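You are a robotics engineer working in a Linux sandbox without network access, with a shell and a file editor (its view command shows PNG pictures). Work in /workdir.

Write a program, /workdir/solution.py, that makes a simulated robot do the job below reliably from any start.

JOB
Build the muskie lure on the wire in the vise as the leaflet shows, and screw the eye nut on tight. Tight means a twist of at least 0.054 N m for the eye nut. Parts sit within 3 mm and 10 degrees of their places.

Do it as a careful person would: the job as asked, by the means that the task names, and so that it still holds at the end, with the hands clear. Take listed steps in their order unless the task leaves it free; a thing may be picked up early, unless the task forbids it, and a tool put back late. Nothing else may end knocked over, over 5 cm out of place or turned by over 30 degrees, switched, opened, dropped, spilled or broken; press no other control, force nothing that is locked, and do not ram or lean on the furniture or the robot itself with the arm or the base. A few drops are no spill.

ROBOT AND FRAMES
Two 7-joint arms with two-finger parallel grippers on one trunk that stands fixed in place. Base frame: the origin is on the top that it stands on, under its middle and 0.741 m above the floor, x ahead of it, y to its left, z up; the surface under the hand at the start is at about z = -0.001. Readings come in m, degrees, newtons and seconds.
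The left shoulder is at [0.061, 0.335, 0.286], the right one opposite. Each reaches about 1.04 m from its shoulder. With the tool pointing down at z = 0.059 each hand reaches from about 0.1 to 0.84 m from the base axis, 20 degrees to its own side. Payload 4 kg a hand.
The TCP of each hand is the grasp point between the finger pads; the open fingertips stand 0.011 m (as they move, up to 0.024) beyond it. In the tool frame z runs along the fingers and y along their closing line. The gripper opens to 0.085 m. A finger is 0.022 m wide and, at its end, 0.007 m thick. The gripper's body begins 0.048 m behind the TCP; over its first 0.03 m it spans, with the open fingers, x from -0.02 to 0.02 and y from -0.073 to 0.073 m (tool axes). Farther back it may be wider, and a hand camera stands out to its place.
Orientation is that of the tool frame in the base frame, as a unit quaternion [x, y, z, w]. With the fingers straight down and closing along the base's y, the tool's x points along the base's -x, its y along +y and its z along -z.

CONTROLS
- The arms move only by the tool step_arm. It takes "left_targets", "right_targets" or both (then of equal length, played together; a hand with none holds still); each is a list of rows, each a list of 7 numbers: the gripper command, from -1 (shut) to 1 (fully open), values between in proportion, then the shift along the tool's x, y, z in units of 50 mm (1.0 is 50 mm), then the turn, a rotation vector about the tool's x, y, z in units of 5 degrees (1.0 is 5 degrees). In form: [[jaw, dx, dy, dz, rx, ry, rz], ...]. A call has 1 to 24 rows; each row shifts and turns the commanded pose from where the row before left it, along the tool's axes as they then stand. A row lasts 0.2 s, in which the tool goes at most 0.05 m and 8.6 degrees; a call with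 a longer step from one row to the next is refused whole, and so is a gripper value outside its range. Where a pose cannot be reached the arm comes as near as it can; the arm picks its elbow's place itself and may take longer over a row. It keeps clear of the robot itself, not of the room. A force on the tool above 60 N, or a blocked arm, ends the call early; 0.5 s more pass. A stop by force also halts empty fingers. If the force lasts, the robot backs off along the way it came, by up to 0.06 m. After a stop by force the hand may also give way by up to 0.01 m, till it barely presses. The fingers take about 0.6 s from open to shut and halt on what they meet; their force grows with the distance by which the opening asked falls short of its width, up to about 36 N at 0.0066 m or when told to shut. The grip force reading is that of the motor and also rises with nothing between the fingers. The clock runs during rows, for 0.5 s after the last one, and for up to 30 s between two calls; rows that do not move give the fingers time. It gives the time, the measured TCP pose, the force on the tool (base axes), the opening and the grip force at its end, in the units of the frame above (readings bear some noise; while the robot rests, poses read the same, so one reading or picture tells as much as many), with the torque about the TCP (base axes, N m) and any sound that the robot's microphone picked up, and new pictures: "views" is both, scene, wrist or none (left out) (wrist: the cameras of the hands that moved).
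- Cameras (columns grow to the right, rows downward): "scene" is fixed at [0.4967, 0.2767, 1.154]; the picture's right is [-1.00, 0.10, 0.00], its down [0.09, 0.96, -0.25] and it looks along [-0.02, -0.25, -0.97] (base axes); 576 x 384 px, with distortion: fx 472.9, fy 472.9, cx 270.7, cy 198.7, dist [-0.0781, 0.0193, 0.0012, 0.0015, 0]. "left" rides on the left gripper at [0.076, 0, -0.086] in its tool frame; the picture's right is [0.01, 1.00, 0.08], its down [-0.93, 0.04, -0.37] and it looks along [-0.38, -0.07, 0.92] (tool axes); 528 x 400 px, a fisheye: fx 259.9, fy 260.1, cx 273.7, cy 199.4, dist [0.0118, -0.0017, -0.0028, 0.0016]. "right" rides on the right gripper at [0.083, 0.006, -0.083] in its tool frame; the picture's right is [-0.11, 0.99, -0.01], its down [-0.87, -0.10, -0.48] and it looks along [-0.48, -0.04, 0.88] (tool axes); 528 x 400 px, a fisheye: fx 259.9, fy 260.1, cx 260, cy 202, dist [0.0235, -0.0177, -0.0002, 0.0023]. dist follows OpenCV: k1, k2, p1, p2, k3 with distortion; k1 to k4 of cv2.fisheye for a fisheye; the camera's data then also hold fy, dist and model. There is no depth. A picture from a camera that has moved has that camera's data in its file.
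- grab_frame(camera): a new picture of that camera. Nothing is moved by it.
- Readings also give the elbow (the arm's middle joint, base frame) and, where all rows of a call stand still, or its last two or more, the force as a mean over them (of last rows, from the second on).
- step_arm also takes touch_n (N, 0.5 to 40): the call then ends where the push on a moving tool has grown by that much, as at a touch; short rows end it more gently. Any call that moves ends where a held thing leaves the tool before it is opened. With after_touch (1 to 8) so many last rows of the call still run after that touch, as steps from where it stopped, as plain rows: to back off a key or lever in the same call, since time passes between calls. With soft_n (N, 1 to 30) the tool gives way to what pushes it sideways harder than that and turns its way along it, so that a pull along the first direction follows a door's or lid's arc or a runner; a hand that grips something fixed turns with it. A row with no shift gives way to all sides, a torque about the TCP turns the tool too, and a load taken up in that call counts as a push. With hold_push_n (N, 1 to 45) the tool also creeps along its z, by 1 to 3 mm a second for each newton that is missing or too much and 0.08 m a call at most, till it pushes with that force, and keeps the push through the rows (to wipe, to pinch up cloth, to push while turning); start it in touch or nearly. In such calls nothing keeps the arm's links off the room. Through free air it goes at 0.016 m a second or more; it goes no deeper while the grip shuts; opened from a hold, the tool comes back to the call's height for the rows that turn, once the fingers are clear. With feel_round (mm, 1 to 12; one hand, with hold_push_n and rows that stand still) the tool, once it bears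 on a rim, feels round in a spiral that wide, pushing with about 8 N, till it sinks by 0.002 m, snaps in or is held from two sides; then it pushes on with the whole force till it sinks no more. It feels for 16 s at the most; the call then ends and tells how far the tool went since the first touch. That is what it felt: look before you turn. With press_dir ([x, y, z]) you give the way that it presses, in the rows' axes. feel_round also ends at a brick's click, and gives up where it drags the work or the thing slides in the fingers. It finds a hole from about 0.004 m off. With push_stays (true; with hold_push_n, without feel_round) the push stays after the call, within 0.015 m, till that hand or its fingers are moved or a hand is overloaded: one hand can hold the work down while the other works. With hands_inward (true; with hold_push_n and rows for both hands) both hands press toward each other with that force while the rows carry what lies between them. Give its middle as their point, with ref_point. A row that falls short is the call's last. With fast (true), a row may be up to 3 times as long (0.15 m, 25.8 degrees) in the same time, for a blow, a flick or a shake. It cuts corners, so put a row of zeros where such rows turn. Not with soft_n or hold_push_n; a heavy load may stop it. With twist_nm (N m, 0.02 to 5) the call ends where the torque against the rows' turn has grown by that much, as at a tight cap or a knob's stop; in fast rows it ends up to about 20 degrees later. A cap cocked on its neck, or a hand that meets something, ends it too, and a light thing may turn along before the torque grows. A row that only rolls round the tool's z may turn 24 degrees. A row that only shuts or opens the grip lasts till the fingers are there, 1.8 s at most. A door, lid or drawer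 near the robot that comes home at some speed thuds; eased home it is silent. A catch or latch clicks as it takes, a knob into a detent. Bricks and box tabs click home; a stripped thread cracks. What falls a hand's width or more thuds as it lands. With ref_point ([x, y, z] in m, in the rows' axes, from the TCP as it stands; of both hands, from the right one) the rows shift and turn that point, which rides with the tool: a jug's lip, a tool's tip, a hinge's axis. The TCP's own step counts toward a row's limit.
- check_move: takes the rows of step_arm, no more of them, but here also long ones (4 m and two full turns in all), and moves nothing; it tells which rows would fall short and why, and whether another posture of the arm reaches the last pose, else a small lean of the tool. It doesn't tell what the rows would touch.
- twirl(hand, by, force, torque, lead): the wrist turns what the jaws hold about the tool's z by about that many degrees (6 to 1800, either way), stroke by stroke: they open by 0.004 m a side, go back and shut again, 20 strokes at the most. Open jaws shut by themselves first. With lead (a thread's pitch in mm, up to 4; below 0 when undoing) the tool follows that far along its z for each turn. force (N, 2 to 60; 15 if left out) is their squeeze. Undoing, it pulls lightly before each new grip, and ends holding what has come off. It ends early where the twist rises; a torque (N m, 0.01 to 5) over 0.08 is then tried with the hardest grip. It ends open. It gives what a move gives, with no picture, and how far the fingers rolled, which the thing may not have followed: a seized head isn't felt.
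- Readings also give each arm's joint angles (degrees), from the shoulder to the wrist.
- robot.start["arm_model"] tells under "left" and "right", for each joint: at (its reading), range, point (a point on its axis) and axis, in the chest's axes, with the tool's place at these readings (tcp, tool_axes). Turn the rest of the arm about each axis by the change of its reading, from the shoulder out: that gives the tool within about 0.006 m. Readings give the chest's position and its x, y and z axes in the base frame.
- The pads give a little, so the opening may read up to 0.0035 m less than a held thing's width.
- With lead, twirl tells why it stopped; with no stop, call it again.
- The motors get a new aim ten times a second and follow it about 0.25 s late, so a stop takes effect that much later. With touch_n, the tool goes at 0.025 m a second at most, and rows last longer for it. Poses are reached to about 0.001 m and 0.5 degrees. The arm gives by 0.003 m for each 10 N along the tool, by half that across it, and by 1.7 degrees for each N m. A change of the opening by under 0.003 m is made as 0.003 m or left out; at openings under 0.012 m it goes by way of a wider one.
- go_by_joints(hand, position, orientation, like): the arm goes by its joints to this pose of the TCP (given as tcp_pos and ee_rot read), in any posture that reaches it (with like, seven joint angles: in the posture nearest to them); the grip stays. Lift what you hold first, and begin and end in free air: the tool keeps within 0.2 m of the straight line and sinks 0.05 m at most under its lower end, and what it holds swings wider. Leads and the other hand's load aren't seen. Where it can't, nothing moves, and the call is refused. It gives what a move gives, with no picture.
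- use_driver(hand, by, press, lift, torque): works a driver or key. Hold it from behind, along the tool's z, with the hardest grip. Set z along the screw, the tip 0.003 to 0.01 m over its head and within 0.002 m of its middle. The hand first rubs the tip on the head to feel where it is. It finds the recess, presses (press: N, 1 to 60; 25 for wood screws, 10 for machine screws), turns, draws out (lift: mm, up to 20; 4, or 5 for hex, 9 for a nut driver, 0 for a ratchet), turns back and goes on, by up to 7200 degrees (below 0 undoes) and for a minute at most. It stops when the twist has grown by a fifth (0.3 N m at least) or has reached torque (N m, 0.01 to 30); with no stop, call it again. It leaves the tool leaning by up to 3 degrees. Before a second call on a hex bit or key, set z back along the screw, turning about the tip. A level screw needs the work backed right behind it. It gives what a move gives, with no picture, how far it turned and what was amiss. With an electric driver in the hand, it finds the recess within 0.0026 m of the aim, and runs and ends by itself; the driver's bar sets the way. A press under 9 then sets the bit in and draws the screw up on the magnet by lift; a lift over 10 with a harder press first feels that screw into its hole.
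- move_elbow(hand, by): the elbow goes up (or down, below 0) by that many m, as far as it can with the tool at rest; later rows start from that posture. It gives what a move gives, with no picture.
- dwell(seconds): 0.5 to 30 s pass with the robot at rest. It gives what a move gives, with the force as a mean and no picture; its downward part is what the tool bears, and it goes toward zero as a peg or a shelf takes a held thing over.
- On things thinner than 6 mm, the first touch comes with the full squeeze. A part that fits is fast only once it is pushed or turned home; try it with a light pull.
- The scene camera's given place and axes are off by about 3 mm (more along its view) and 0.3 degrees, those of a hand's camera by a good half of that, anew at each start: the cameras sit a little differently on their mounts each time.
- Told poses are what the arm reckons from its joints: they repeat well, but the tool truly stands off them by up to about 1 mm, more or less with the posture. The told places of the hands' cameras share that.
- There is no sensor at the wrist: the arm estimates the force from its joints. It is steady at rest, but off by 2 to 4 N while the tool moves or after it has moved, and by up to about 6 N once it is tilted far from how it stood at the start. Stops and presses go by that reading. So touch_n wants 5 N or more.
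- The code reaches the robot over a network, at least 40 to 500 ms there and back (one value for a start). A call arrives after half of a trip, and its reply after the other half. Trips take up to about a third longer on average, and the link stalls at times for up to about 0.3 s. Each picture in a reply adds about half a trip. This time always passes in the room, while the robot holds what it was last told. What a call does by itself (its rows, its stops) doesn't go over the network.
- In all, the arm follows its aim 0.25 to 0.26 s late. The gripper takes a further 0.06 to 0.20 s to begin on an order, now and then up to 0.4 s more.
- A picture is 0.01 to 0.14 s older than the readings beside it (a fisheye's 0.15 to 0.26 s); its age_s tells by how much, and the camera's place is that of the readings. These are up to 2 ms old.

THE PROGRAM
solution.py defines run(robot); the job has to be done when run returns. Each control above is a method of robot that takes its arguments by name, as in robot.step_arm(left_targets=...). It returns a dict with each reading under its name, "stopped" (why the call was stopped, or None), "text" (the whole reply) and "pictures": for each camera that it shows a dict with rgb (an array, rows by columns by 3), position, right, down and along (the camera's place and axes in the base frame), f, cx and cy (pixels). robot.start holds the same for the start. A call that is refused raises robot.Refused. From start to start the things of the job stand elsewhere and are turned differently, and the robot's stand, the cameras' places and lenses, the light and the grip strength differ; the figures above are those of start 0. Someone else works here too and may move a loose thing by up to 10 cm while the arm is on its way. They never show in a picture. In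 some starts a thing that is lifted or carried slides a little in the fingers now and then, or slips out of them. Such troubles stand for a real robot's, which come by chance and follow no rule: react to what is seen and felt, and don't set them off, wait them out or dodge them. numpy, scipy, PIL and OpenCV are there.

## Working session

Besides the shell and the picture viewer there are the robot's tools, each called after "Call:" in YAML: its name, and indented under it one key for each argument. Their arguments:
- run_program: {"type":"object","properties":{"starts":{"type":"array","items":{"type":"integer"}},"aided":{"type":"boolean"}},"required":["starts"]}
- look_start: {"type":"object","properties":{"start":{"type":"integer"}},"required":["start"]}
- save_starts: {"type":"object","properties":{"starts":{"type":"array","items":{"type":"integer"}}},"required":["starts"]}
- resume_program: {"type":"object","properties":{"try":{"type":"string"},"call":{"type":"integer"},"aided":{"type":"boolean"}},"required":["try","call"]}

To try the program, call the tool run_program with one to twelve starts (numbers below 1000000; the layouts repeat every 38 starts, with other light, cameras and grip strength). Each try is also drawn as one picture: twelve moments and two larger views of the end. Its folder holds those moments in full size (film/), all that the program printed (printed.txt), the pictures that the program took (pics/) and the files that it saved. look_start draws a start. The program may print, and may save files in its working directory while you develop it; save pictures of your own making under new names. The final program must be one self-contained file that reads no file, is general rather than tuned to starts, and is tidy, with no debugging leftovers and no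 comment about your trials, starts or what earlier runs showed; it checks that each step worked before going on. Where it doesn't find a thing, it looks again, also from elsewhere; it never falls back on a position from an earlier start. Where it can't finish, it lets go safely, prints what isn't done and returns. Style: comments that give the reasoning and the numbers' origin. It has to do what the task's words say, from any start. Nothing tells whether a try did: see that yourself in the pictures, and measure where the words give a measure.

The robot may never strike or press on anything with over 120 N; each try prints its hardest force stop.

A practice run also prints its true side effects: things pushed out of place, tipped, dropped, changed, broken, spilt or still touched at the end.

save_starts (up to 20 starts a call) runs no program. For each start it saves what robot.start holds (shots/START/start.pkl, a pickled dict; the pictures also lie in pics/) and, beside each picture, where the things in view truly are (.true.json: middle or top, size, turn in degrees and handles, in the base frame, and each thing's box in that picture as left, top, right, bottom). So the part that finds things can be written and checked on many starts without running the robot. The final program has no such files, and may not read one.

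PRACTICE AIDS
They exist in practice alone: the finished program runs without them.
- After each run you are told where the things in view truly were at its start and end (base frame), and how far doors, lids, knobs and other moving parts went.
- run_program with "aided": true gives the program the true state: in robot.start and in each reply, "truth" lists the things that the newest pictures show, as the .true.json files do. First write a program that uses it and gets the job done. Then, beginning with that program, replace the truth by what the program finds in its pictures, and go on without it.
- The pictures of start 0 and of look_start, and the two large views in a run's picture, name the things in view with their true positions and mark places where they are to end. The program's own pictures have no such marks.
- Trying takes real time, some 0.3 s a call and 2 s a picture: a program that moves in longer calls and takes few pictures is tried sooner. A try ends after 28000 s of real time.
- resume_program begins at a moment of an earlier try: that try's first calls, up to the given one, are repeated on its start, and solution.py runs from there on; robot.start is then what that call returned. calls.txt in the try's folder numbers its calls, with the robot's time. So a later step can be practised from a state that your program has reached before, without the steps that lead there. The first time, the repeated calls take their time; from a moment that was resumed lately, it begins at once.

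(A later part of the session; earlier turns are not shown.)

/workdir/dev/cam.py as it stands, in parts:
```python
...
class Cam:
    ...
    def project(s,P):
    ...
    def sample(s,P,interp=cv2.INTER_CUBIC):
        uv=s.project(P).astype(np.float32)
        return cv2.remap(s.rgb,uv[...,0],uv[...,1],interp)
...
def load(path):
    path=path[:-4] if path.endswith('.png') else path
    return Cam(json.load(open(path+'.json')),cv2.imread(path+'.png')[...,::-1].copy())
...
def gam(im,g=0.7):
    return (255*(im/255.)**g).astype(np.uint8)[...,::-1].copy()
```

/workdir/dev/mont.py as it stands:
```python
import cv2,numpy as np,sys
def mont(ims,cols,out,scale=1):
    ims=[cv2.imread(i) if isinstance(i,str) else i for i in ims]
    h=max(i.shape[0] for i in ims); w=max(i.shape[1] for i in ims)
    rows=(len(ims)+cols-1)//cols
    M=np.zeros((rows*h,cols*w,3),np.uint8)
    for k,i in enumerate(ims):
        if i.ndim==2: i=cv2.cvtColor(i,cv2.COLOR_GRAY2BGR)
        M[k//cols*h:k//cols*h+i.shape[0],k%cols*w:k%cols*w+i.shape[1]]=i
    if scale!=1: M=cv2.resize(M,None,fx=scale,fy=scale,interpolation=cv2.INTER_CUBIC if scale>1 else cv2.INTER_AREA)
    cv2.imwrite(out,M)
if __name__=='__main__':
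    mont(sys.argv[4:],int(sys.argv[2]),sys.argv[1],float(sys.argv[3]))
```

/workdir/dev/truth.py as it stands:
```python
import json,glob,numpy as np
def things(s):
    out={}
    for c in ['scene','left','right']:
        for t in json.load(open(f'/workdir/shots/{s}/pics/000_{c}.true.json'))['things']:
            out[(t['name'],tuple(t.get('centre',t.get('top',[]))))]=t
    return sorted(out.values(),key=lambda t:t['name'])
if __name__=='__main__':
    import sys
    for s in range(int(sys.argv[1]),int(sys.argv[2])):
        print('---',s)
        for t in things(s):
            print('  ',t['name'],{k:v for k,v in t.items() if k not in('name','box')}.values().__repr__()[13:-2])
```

View /workdir/view/a.png

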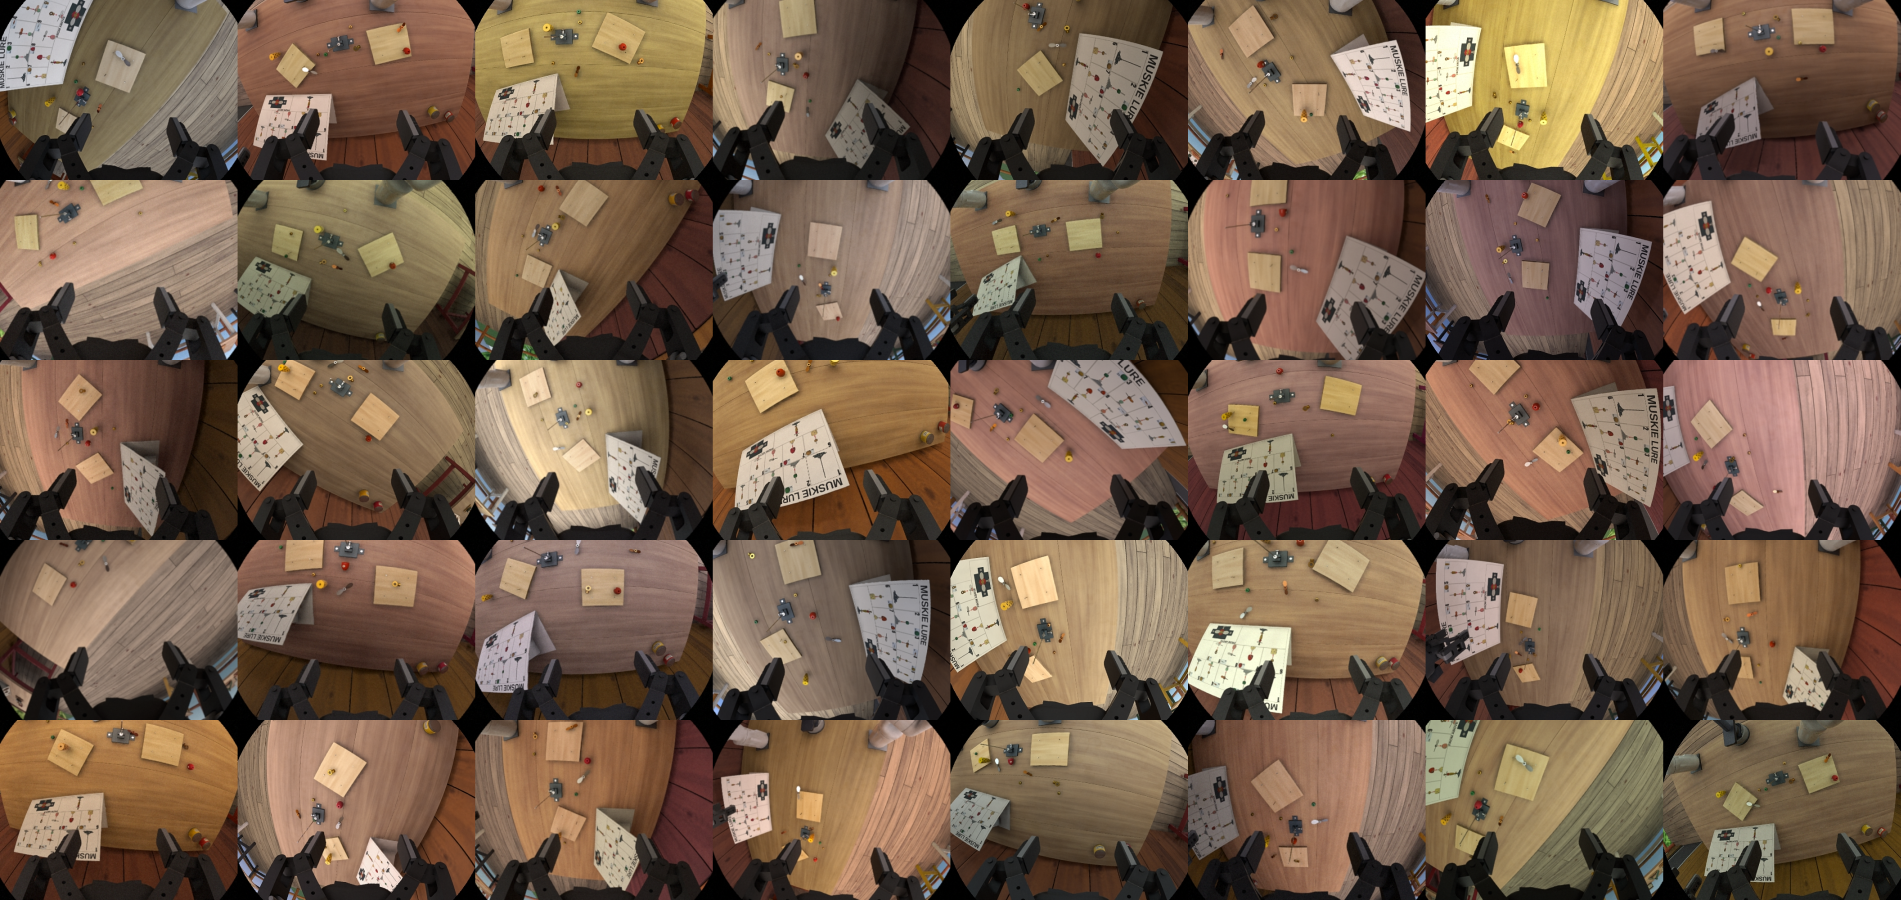

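View /workdir/view/b.png

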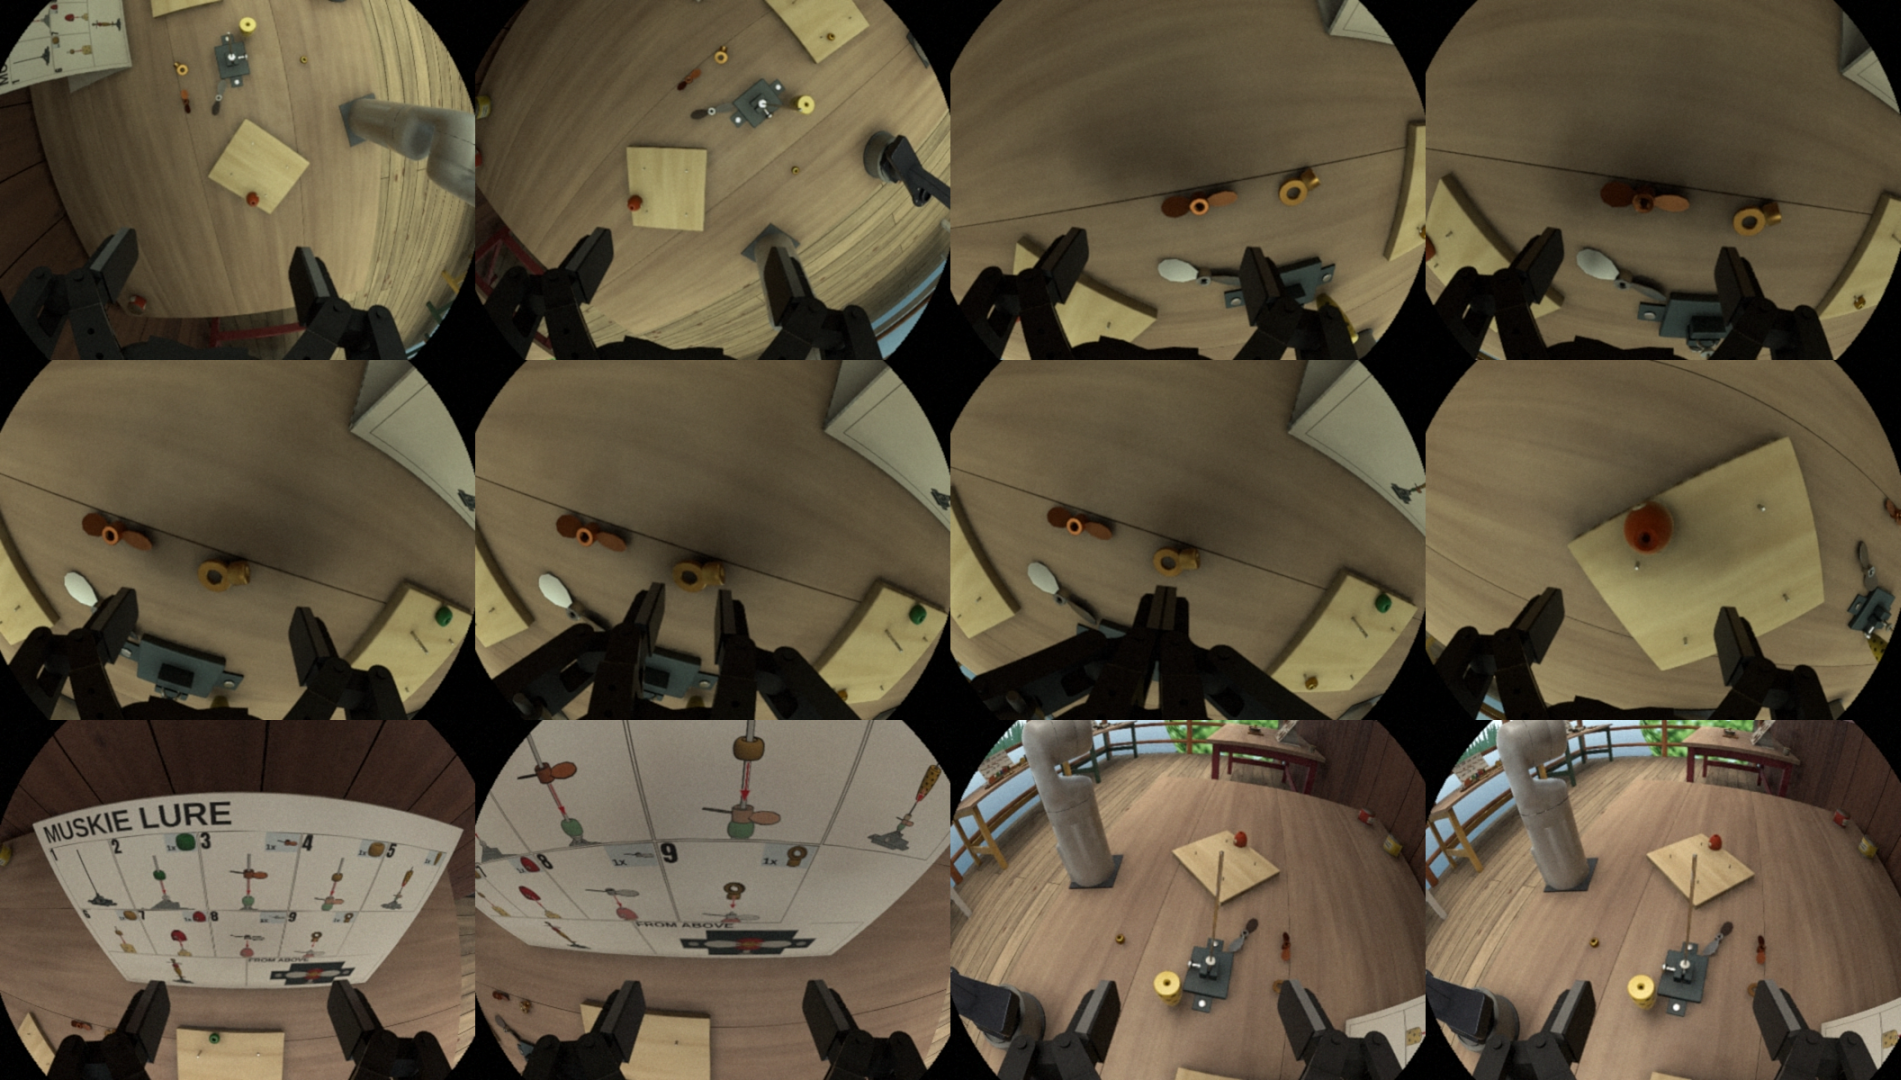

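```bash
cd /workdir && cat > dev/orth.py <<'E'
import numpy as np,cv2
from cam import *
def plane(c,o,ex,ey,hx,hy,res=0.0003,grid=0.01,g=0.6):
    gx=np.arange(-hx,hx,res);gy=np.arange(hy,-hy,-res)
    im=gam(c.sample(np.array(o)+gx[None,:,None]*np.array(ex)+gy[:,None,None]*np.array(ey)),g)
    for k in range(-int(hx/grid),int(hx/grid)+1):
        u=int(round((k*grid+hx)/res))
        for j in range(-int(hy/grid),int(hy/grid)+1):
            v=int(round((hy-j*grid)/res)); cv2.circle(im,(u,v),1,(0,0,255) if k==0 or j==0 else (255,255,0),-1)
    return im
E
cd dev && python - <<'E'
import glob
from orth import *
from mont import mont
w=np.array([0.2952,0.1085,0.007])
for f in sorted(glob.glob('../runs/00[345]_start9/pics/*t.png')):
    c=load(f); print(f[8:],np.round(c.p-w,3),c.project(w).round())
E
```

```text
003_start9/pics/000_left.png [-0.064  0.108  0.501] [208. 135.]
003_start9/pics/000_right.png [-0.008 -0.189  0.509] [365. 121.]
003_start9/pics/002_left.png [0.024 0.075 0.479] [260.  66.]
003_start9/pics/004_left.png [0.071 0.042 0.41 ] [316. 114.]
003_start9/pics/009_left.png [0.191 0.02  0.139] [373. 323.]
003_start9/pics/012_left.png [0.181 0.026 0.12 ] [311. 355.]
003_start9/pics/014_left.png [ 0.172 -0.033  0.121] [200. 346.]
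003_start9/pics/016_left.png [ 0.173 -0.032  0.121] [200. 347.]
003_start9/pics/020_left.png [ 0.173 -0.032  0.139] [205. 329.]
003_start9/pics/026_left.png [0.124 0.289 0.15 ] [500. 279.]
003_start9/pics/033_right.png [ 0.185 -0.3    0.377] [125. 403.]
003_start9/pics/035_right.png [ 0.192 -0.377  0.258] [ 69. 376.]
003_start9/pics/040_right.png [-0.019 -0.138  0.305] [287. 275.]
003_start9/pics/043_right.png [-0.017 -0.137  0.304] [286. 280.]
003_start9/pics/045_right.png [-0.014 -0.128  0.287] [285. 279.]
003_start9/pics/047_left.png [0.122 0.289 0.43 ] [403. 196.]
004_start9/pics/000_left.png [-0.064  0.108  0.501] [208. 135.]
004_start9/pics/000_right.png [-0.008 -0.189  0.509] [365. 121.]
004_start9/pics/007_left.png [-0.069 -0.039  0.329] [260. 167.]
004_start9/pics/012_left.png [ 0.036 -0.072  0.329] [256. 168.]
004_start9/pics/017_left.png [0.069 0.035 0.328] [254. 164.]
004_start9/pics/022_left.png [-0.024  0.071  0.329] [257. 165.]
004_start9/pics/041_left.png [ 0.078 -0.005  0.329] [256. 167.]
004_start9/pics/044_left.png [ 0.078 -0.005  0.329] [256. 167.]
004_start9/pics/046_left.png [ 0.078 -0.005  0.329] [256. 167.]
004_start9/pics/048_left.png [ 0.078 -0.005  0.329] [256. 167.]
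004_start9/pics/050_left.png [ 0.078 -0.005  0.329] [256. 167.]
004_start9/pics/053_left.png [ 0.078 -0.005  0.329] [256. 167.]
004_start9/pics/059_right.png [ 0.081 -0.217  0.517] [229. 440.]
004_start9/pics/063_right.png [ 0.081 -0.217  0.517] [229. 440.]
004_start9/pics/065_right.png [ 0.081 -0.217  0.517] [229. 440.]
004_start9/pics/067_right.png [ 0.081 -0.217  0.517] [229. 440.]
004_start9/pics/072_right.png [ 0.081 -0.217  0.517] [229. 440.]
005_start9/pics/000_left.png [-0.064  0.108  0.501] [208. 135.]
005_start9/pics/000_right.png [-0.008 -0.189  0.509] [365. 121.]
005_start9/pics/009_left.png [-0.102 -0.016  0.193] [149.  57.]
005_start9/pics/013_left.png [-0.102 -0.016  0.19 ] [146.  58.]
005_start9/pics/015_left.png [-0.102 -0.015  0.401] [205.  79.]
005_start9/pics/019_left.png [ 0.037 -0.068  0.32 ] [257. 167.]
005_start9/pics/020_right.png [ 0.104 -0.22   0.438] [258. 208.]
005_start9/pics/022_left.png [ 0.037 -0.069  0.314] [257. 169.]
005_start9/pics/027_left.png [ 0.103 -0.037  0.151] [420. 155.]
005_start9/pics/031_left.png [ 0.103 -0.037  0.101] [467. 175.]
005_start9/pics/033_left.png [ 0.104 -0.036  0.402] [331. 124.]
005_start9/pics/037_left.png [-0.028 -0.072  0.32 ] [257. 168.]
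005_start9/pics/038_right.png [ 0.104 -0.22   0.438] [258. 208.]
005_start9/pics/040_left.png [-0.029 -0.073  0.3  ] [257. 172.]
005_start9/pics/043_left.png [-0.029 -0.072  0.264] [256. 180.]
005_start9/pics/044_right.png [ 0.104 -0.22   0.438] [258. 208.]
005_start9/pics/046_right.png [ 0.104 -0.22   0.438] [258. 208.]
005_start9/pics/052_left.png [0.038 0.043 0.178] [263. 141.]
005_start9/pics/056_left.png [0.038 0.043 0.128] [268. 113.]
005_start9/pics/058_left.png [0.039 0.044 0.428] [258. 185.]
005_start9/pics/062_left.png [-0.012 -0.023  0.347] [249. 238.]
005_start9/pics/063_right.png [ 0.104 -0.22   0.438] [258. 208.]
005_start9/pics/065_left.png [-0.012 -0.024  0.327] [249. 239.]
005_start9/pics/068_left.png [-0.012 -0.024  0.242] [248. 246.]
005_start9/pics/069_right.png [ 0.104 -0.22   0.438] [258. 208.]
005_start9/pics/071_right.png [ 0.104 -0.22   0.438] [258. 208.]
005_start9/pics/077_left.png [0.098 0.274 0.193] [493. 151.]
005_start9/pics/081_left.png [0.098 0.273 0.142] [523. 142.]
005_start9/pics/083_left.png [0.098 0.275 0.442] [396. 180.]
005_start9/pics/087_left.png [ 0.011 -0.023  0.348] [250. 237.]
005_start9/pics/088_right.png [ 0.104 -0.22   0.438] [258. 208.]
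005_start9/pics/090_left.png [ 0.01  -0.024  0.328] [249. 238.]
005_start9/pics/093_left.png [ 0.011 -0.023  0.243] [248. 245.]
005_start9/pics/094_right.png [ 0.104 -0.22   0.438] [258. 208.]
005_start9/pics/096_right.png [ 0.104 -0.22   0.438] [258. 208.]
```

```bash
cd /workdir/dev && python - <<'E'
import glob
from orth import *
from mont import mont
w=np.array([0.2952,0.1085,0.007])
a=np.radians(66); ex=np.array([np.cos(a),np.sin(a),0]); ey=np.array([-ex[1],ex[0],0]); ez=np.array([0,0,1.])
L=lambda s:load('../runs/'+s[:3]+'_start9/pics/'+s[4:])
ims=[plane(L(s),w,ex,ey,0.08,0.06) for s in ['004/007_left','004/017_left','003/045_right','005/056_left','005/031_left','003/014_left']]
ims+=[plane(L(s),w+[0,0,0.03],ex,ez,0.08,0.06) for s in ['005/031_left','005/013_left']]+[plane(L('003/045_right'),w+[0,0,0.03],ey,ez,0.08,0.06)]
mont(ims,3,'../view/a.png')
E
```

```text
(no output)
```

View /workdir/view/a.png

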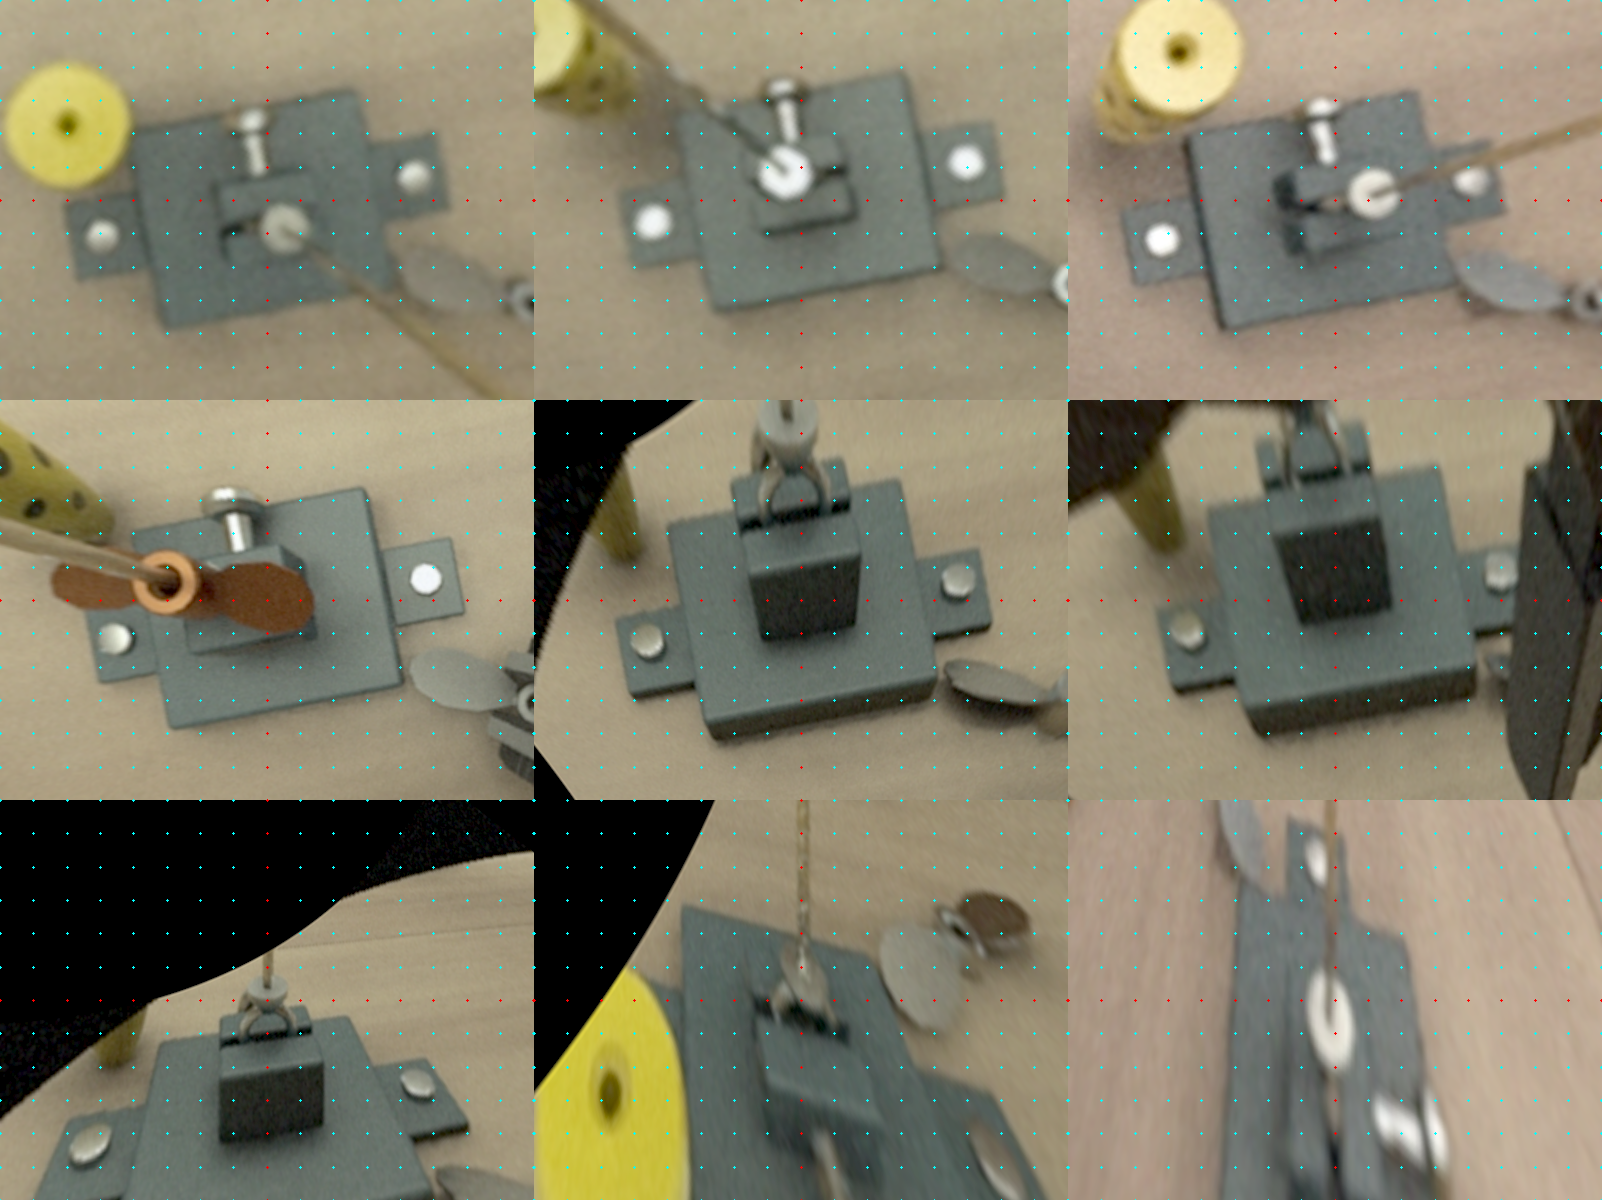

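```bash
cd /workdir/dev
python - <<'E'
import pickle,numpy as np,cv2
from cam import *
from mont import mont
from truth import things
from scipy.spatial.transform import Rotation as Rot
ims=[]
for s,h in [(0,'left'),(6,'left'),(9,'right'),(14,'left'),(21,'right'),(3,'right')]:
    st=pickle.load(open(f'../shots/{s}/start.pkl','rb')); c=Cam(st['pictures'][h]); p=np.array(st[h+'_tcp_pos']); R=Rot.from_quat(st[h+'_ee_rot']).as_matrix()
    print(s,h,(R.T@(c.p-p)).round(4),st['pictures'][h]['position'],st['pictures'][h]['right'],st[h+'_ee_rot'],st[h+'_opening'],[k for k in st['pictures'][h]])
    for sg in(-1,1):
        u=c.project(p+R@[0,sg*0.046,0]).round().astype(int); Z=4
        im=cv2.resize(gam(c.rgb[u[1]-55:u[1]+55,u[0]-55:u[0]+55],0.5),None,fx=Z,fy=Z,interpolation=cv2.INTER_CUBIC)
        for x in(-.011,.011):
            for y in(.0425,.0495):
                for z in(.011,-.0265):
                    q=(c.project(p+R@[x,sg*y,z])-u+55+.5)*Z; cv2.circle(im,tuple(q.astype(int)),2,(0,0,255),-1)
        ims.append(im)
mont(ims,4,'../view/a.png')
for s in range(0,38,3):
    print(s,[(t['name'][:7],t['size'],t['yaw']) for t in things(s) if t['name'] in('lure leaflet','peg board','spotted lure body')])
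E
grep -h -i -B3 "refus" ../runs/00[678]*/printed.txt | cut -c1-250 | head -30
```

```text
0 left [ 0.0769 -0.0006 -0.0867] [0.2805 0.1157 0.4618] [-0.011   0.9968 -0.0794] [0.0, 1.0, 0.0, 0.0] 0.0851 ['position', 'right', 'down', 'along', 'f', 'cx', 'cy', 'fy', 'dist', 'model', 'age_s', 'rgb']
6 left [ 0.0799  0.0006 -0.0837] [0.2774 0.1177 0.4537] [-0.0475  0.9971 -0.0606] [0.001, 1.0, 0.001, 0.001] 0.0853 ['position', 'right', 'down', 'along', 'f', 'cx', 'cy', 'fy', 'dist', 'model', 'age_s', 'rgb']
9 right [ 0.0816 -0.0036 -0.0818] [ 0.2874 -0.0801  0.5158] [-0.0078  0.9999  0.0123] [-0.001, 1.0, 0.001, 0.0] 0.0851 ['position', 'right', 'down', 'along', 'f', 'cx', 'cy', 'fy', 'dist', 'model', 'age_s', 'rgb']
14 left [ 0.0809 -0.0054 -0.0806] [0.2523 0.1697 0.5419] [-0.0665  0.996  -0.0595] [0.0, 1.0, 0.0, -0.001] 0.0851 ['position', 'right', 'down', 'along', 'f', 'cx', 'cy', 'fy', 'dist', 'model', 'age_s', 'rgb']
21 right [ 0.0779  0.0018 -0.0817] [ 0.2873 -0.0902  0.5299] [0.055  0.998  0.0296] [0.001, 1.0, 0.0, 0.0] 0.0851 ['position', 'right', 'down', 'along', 'f', 'cx', 'cy', 'fy', 'dist', 'model', 'age_s', 'rgb']
3 right [ 0.083  -0.0038 -0.0835] [ 0.2223 -0.2232  0.518 ] [ 0.1217  0.9925 -0.0119] [0.001, 1.0, 0.0, 0.0] 0.0852 ['position', 'right', 'down', 'along', 'f', 'cx', 'cy', 'fy', 'dist', 'model', 'age_s', 'rgb']
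0 [('lure le', [0.424, 0.194, 0.268], 155.0), ('peg boa', [0.175, 0.155, 0.043], 160.0), ('spotted', [0.031, 0.031, 0.072], -43.0)]
3 [('peg boa', [0.16, 0.141, 0.021], 5.0), ('spotted', [0.028, 0.028, 0.066], -119.0)]
6 [('lure le', [0.403, 0.185, 0.255], 163.0), ('peg boa', [0.177, 0.156, 0.044], -173.0), ('spotted', [0.031, 0.031, 0.073], 90.0)]
9 [('lure le', [0.414, 0.19, 0.261], -103.0), ('peg boa', [0.173, 0.153, 0.043], -104.0), ('peg boa', [0.173, 0.153, 0.022], -57.0), ('spotted', [0.031, 0.031, 0.071], 135.0)]
12 [('lure le', [0.4, 0.184, 0.253], -64.0), ('peg boa', [0.166, 0.146, 0.041], -82.0), ('spotted', [0.029, 0.029, 0.068], 58.0)]
15 [('lure le', [0.411, 0.188, 0.259], -174.0), ('spotted', [0.03, 0.03, 0.069], -164.0)]
18 [('spotted', [0.029, 0.029, 0.069], 175.0)]
21 [('lure le', [0.417, 0.191, 0.263], -79.0), ('spotted', [0.03, 0.03, 0.069], -95.0)]
24 [('spotted', [0.029, 0.029, 0.068], -140.0)]
27 [('lure le', [0.393, 0.18, 0.248], 18.0), ('peg boa', [0.158, 0.14, 0.02], 11.0), ('peg boa', [0.158, 0.14, 0.039], 24.0), ('spotted', [0.028, 0.028, 0.065], 17.0)]
30 [('lure le', [0.442, 0.203, 0.279], 171.0), ('peg boa', [0.163, 0.144, 0.04], 166.0), ('spotted', [0.029, 0.029, 0.067], 139.0)]
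33 [('peg boa', [0.174, 0.154, 0.023], -34.0), ('spotted', [0.031, 0.031, 0.072], 176.0)]
36 [('lure le', [0.402, 0.184, 0.254], -103.0), ('peg boa', [0.164, 0.145, 0.041], -79.0), ('peg boa', [0.164, 0.145, 0.021], -93.0), ('spotted', [0.029, 0.029, 0.068], 114.0)]
           ~~~~~~~~~~~~^^
Refused: it found no way there; nothing moved
--
           ~~~~~~~~~~~~^^
Refused: it found no way there; nothing moved
```

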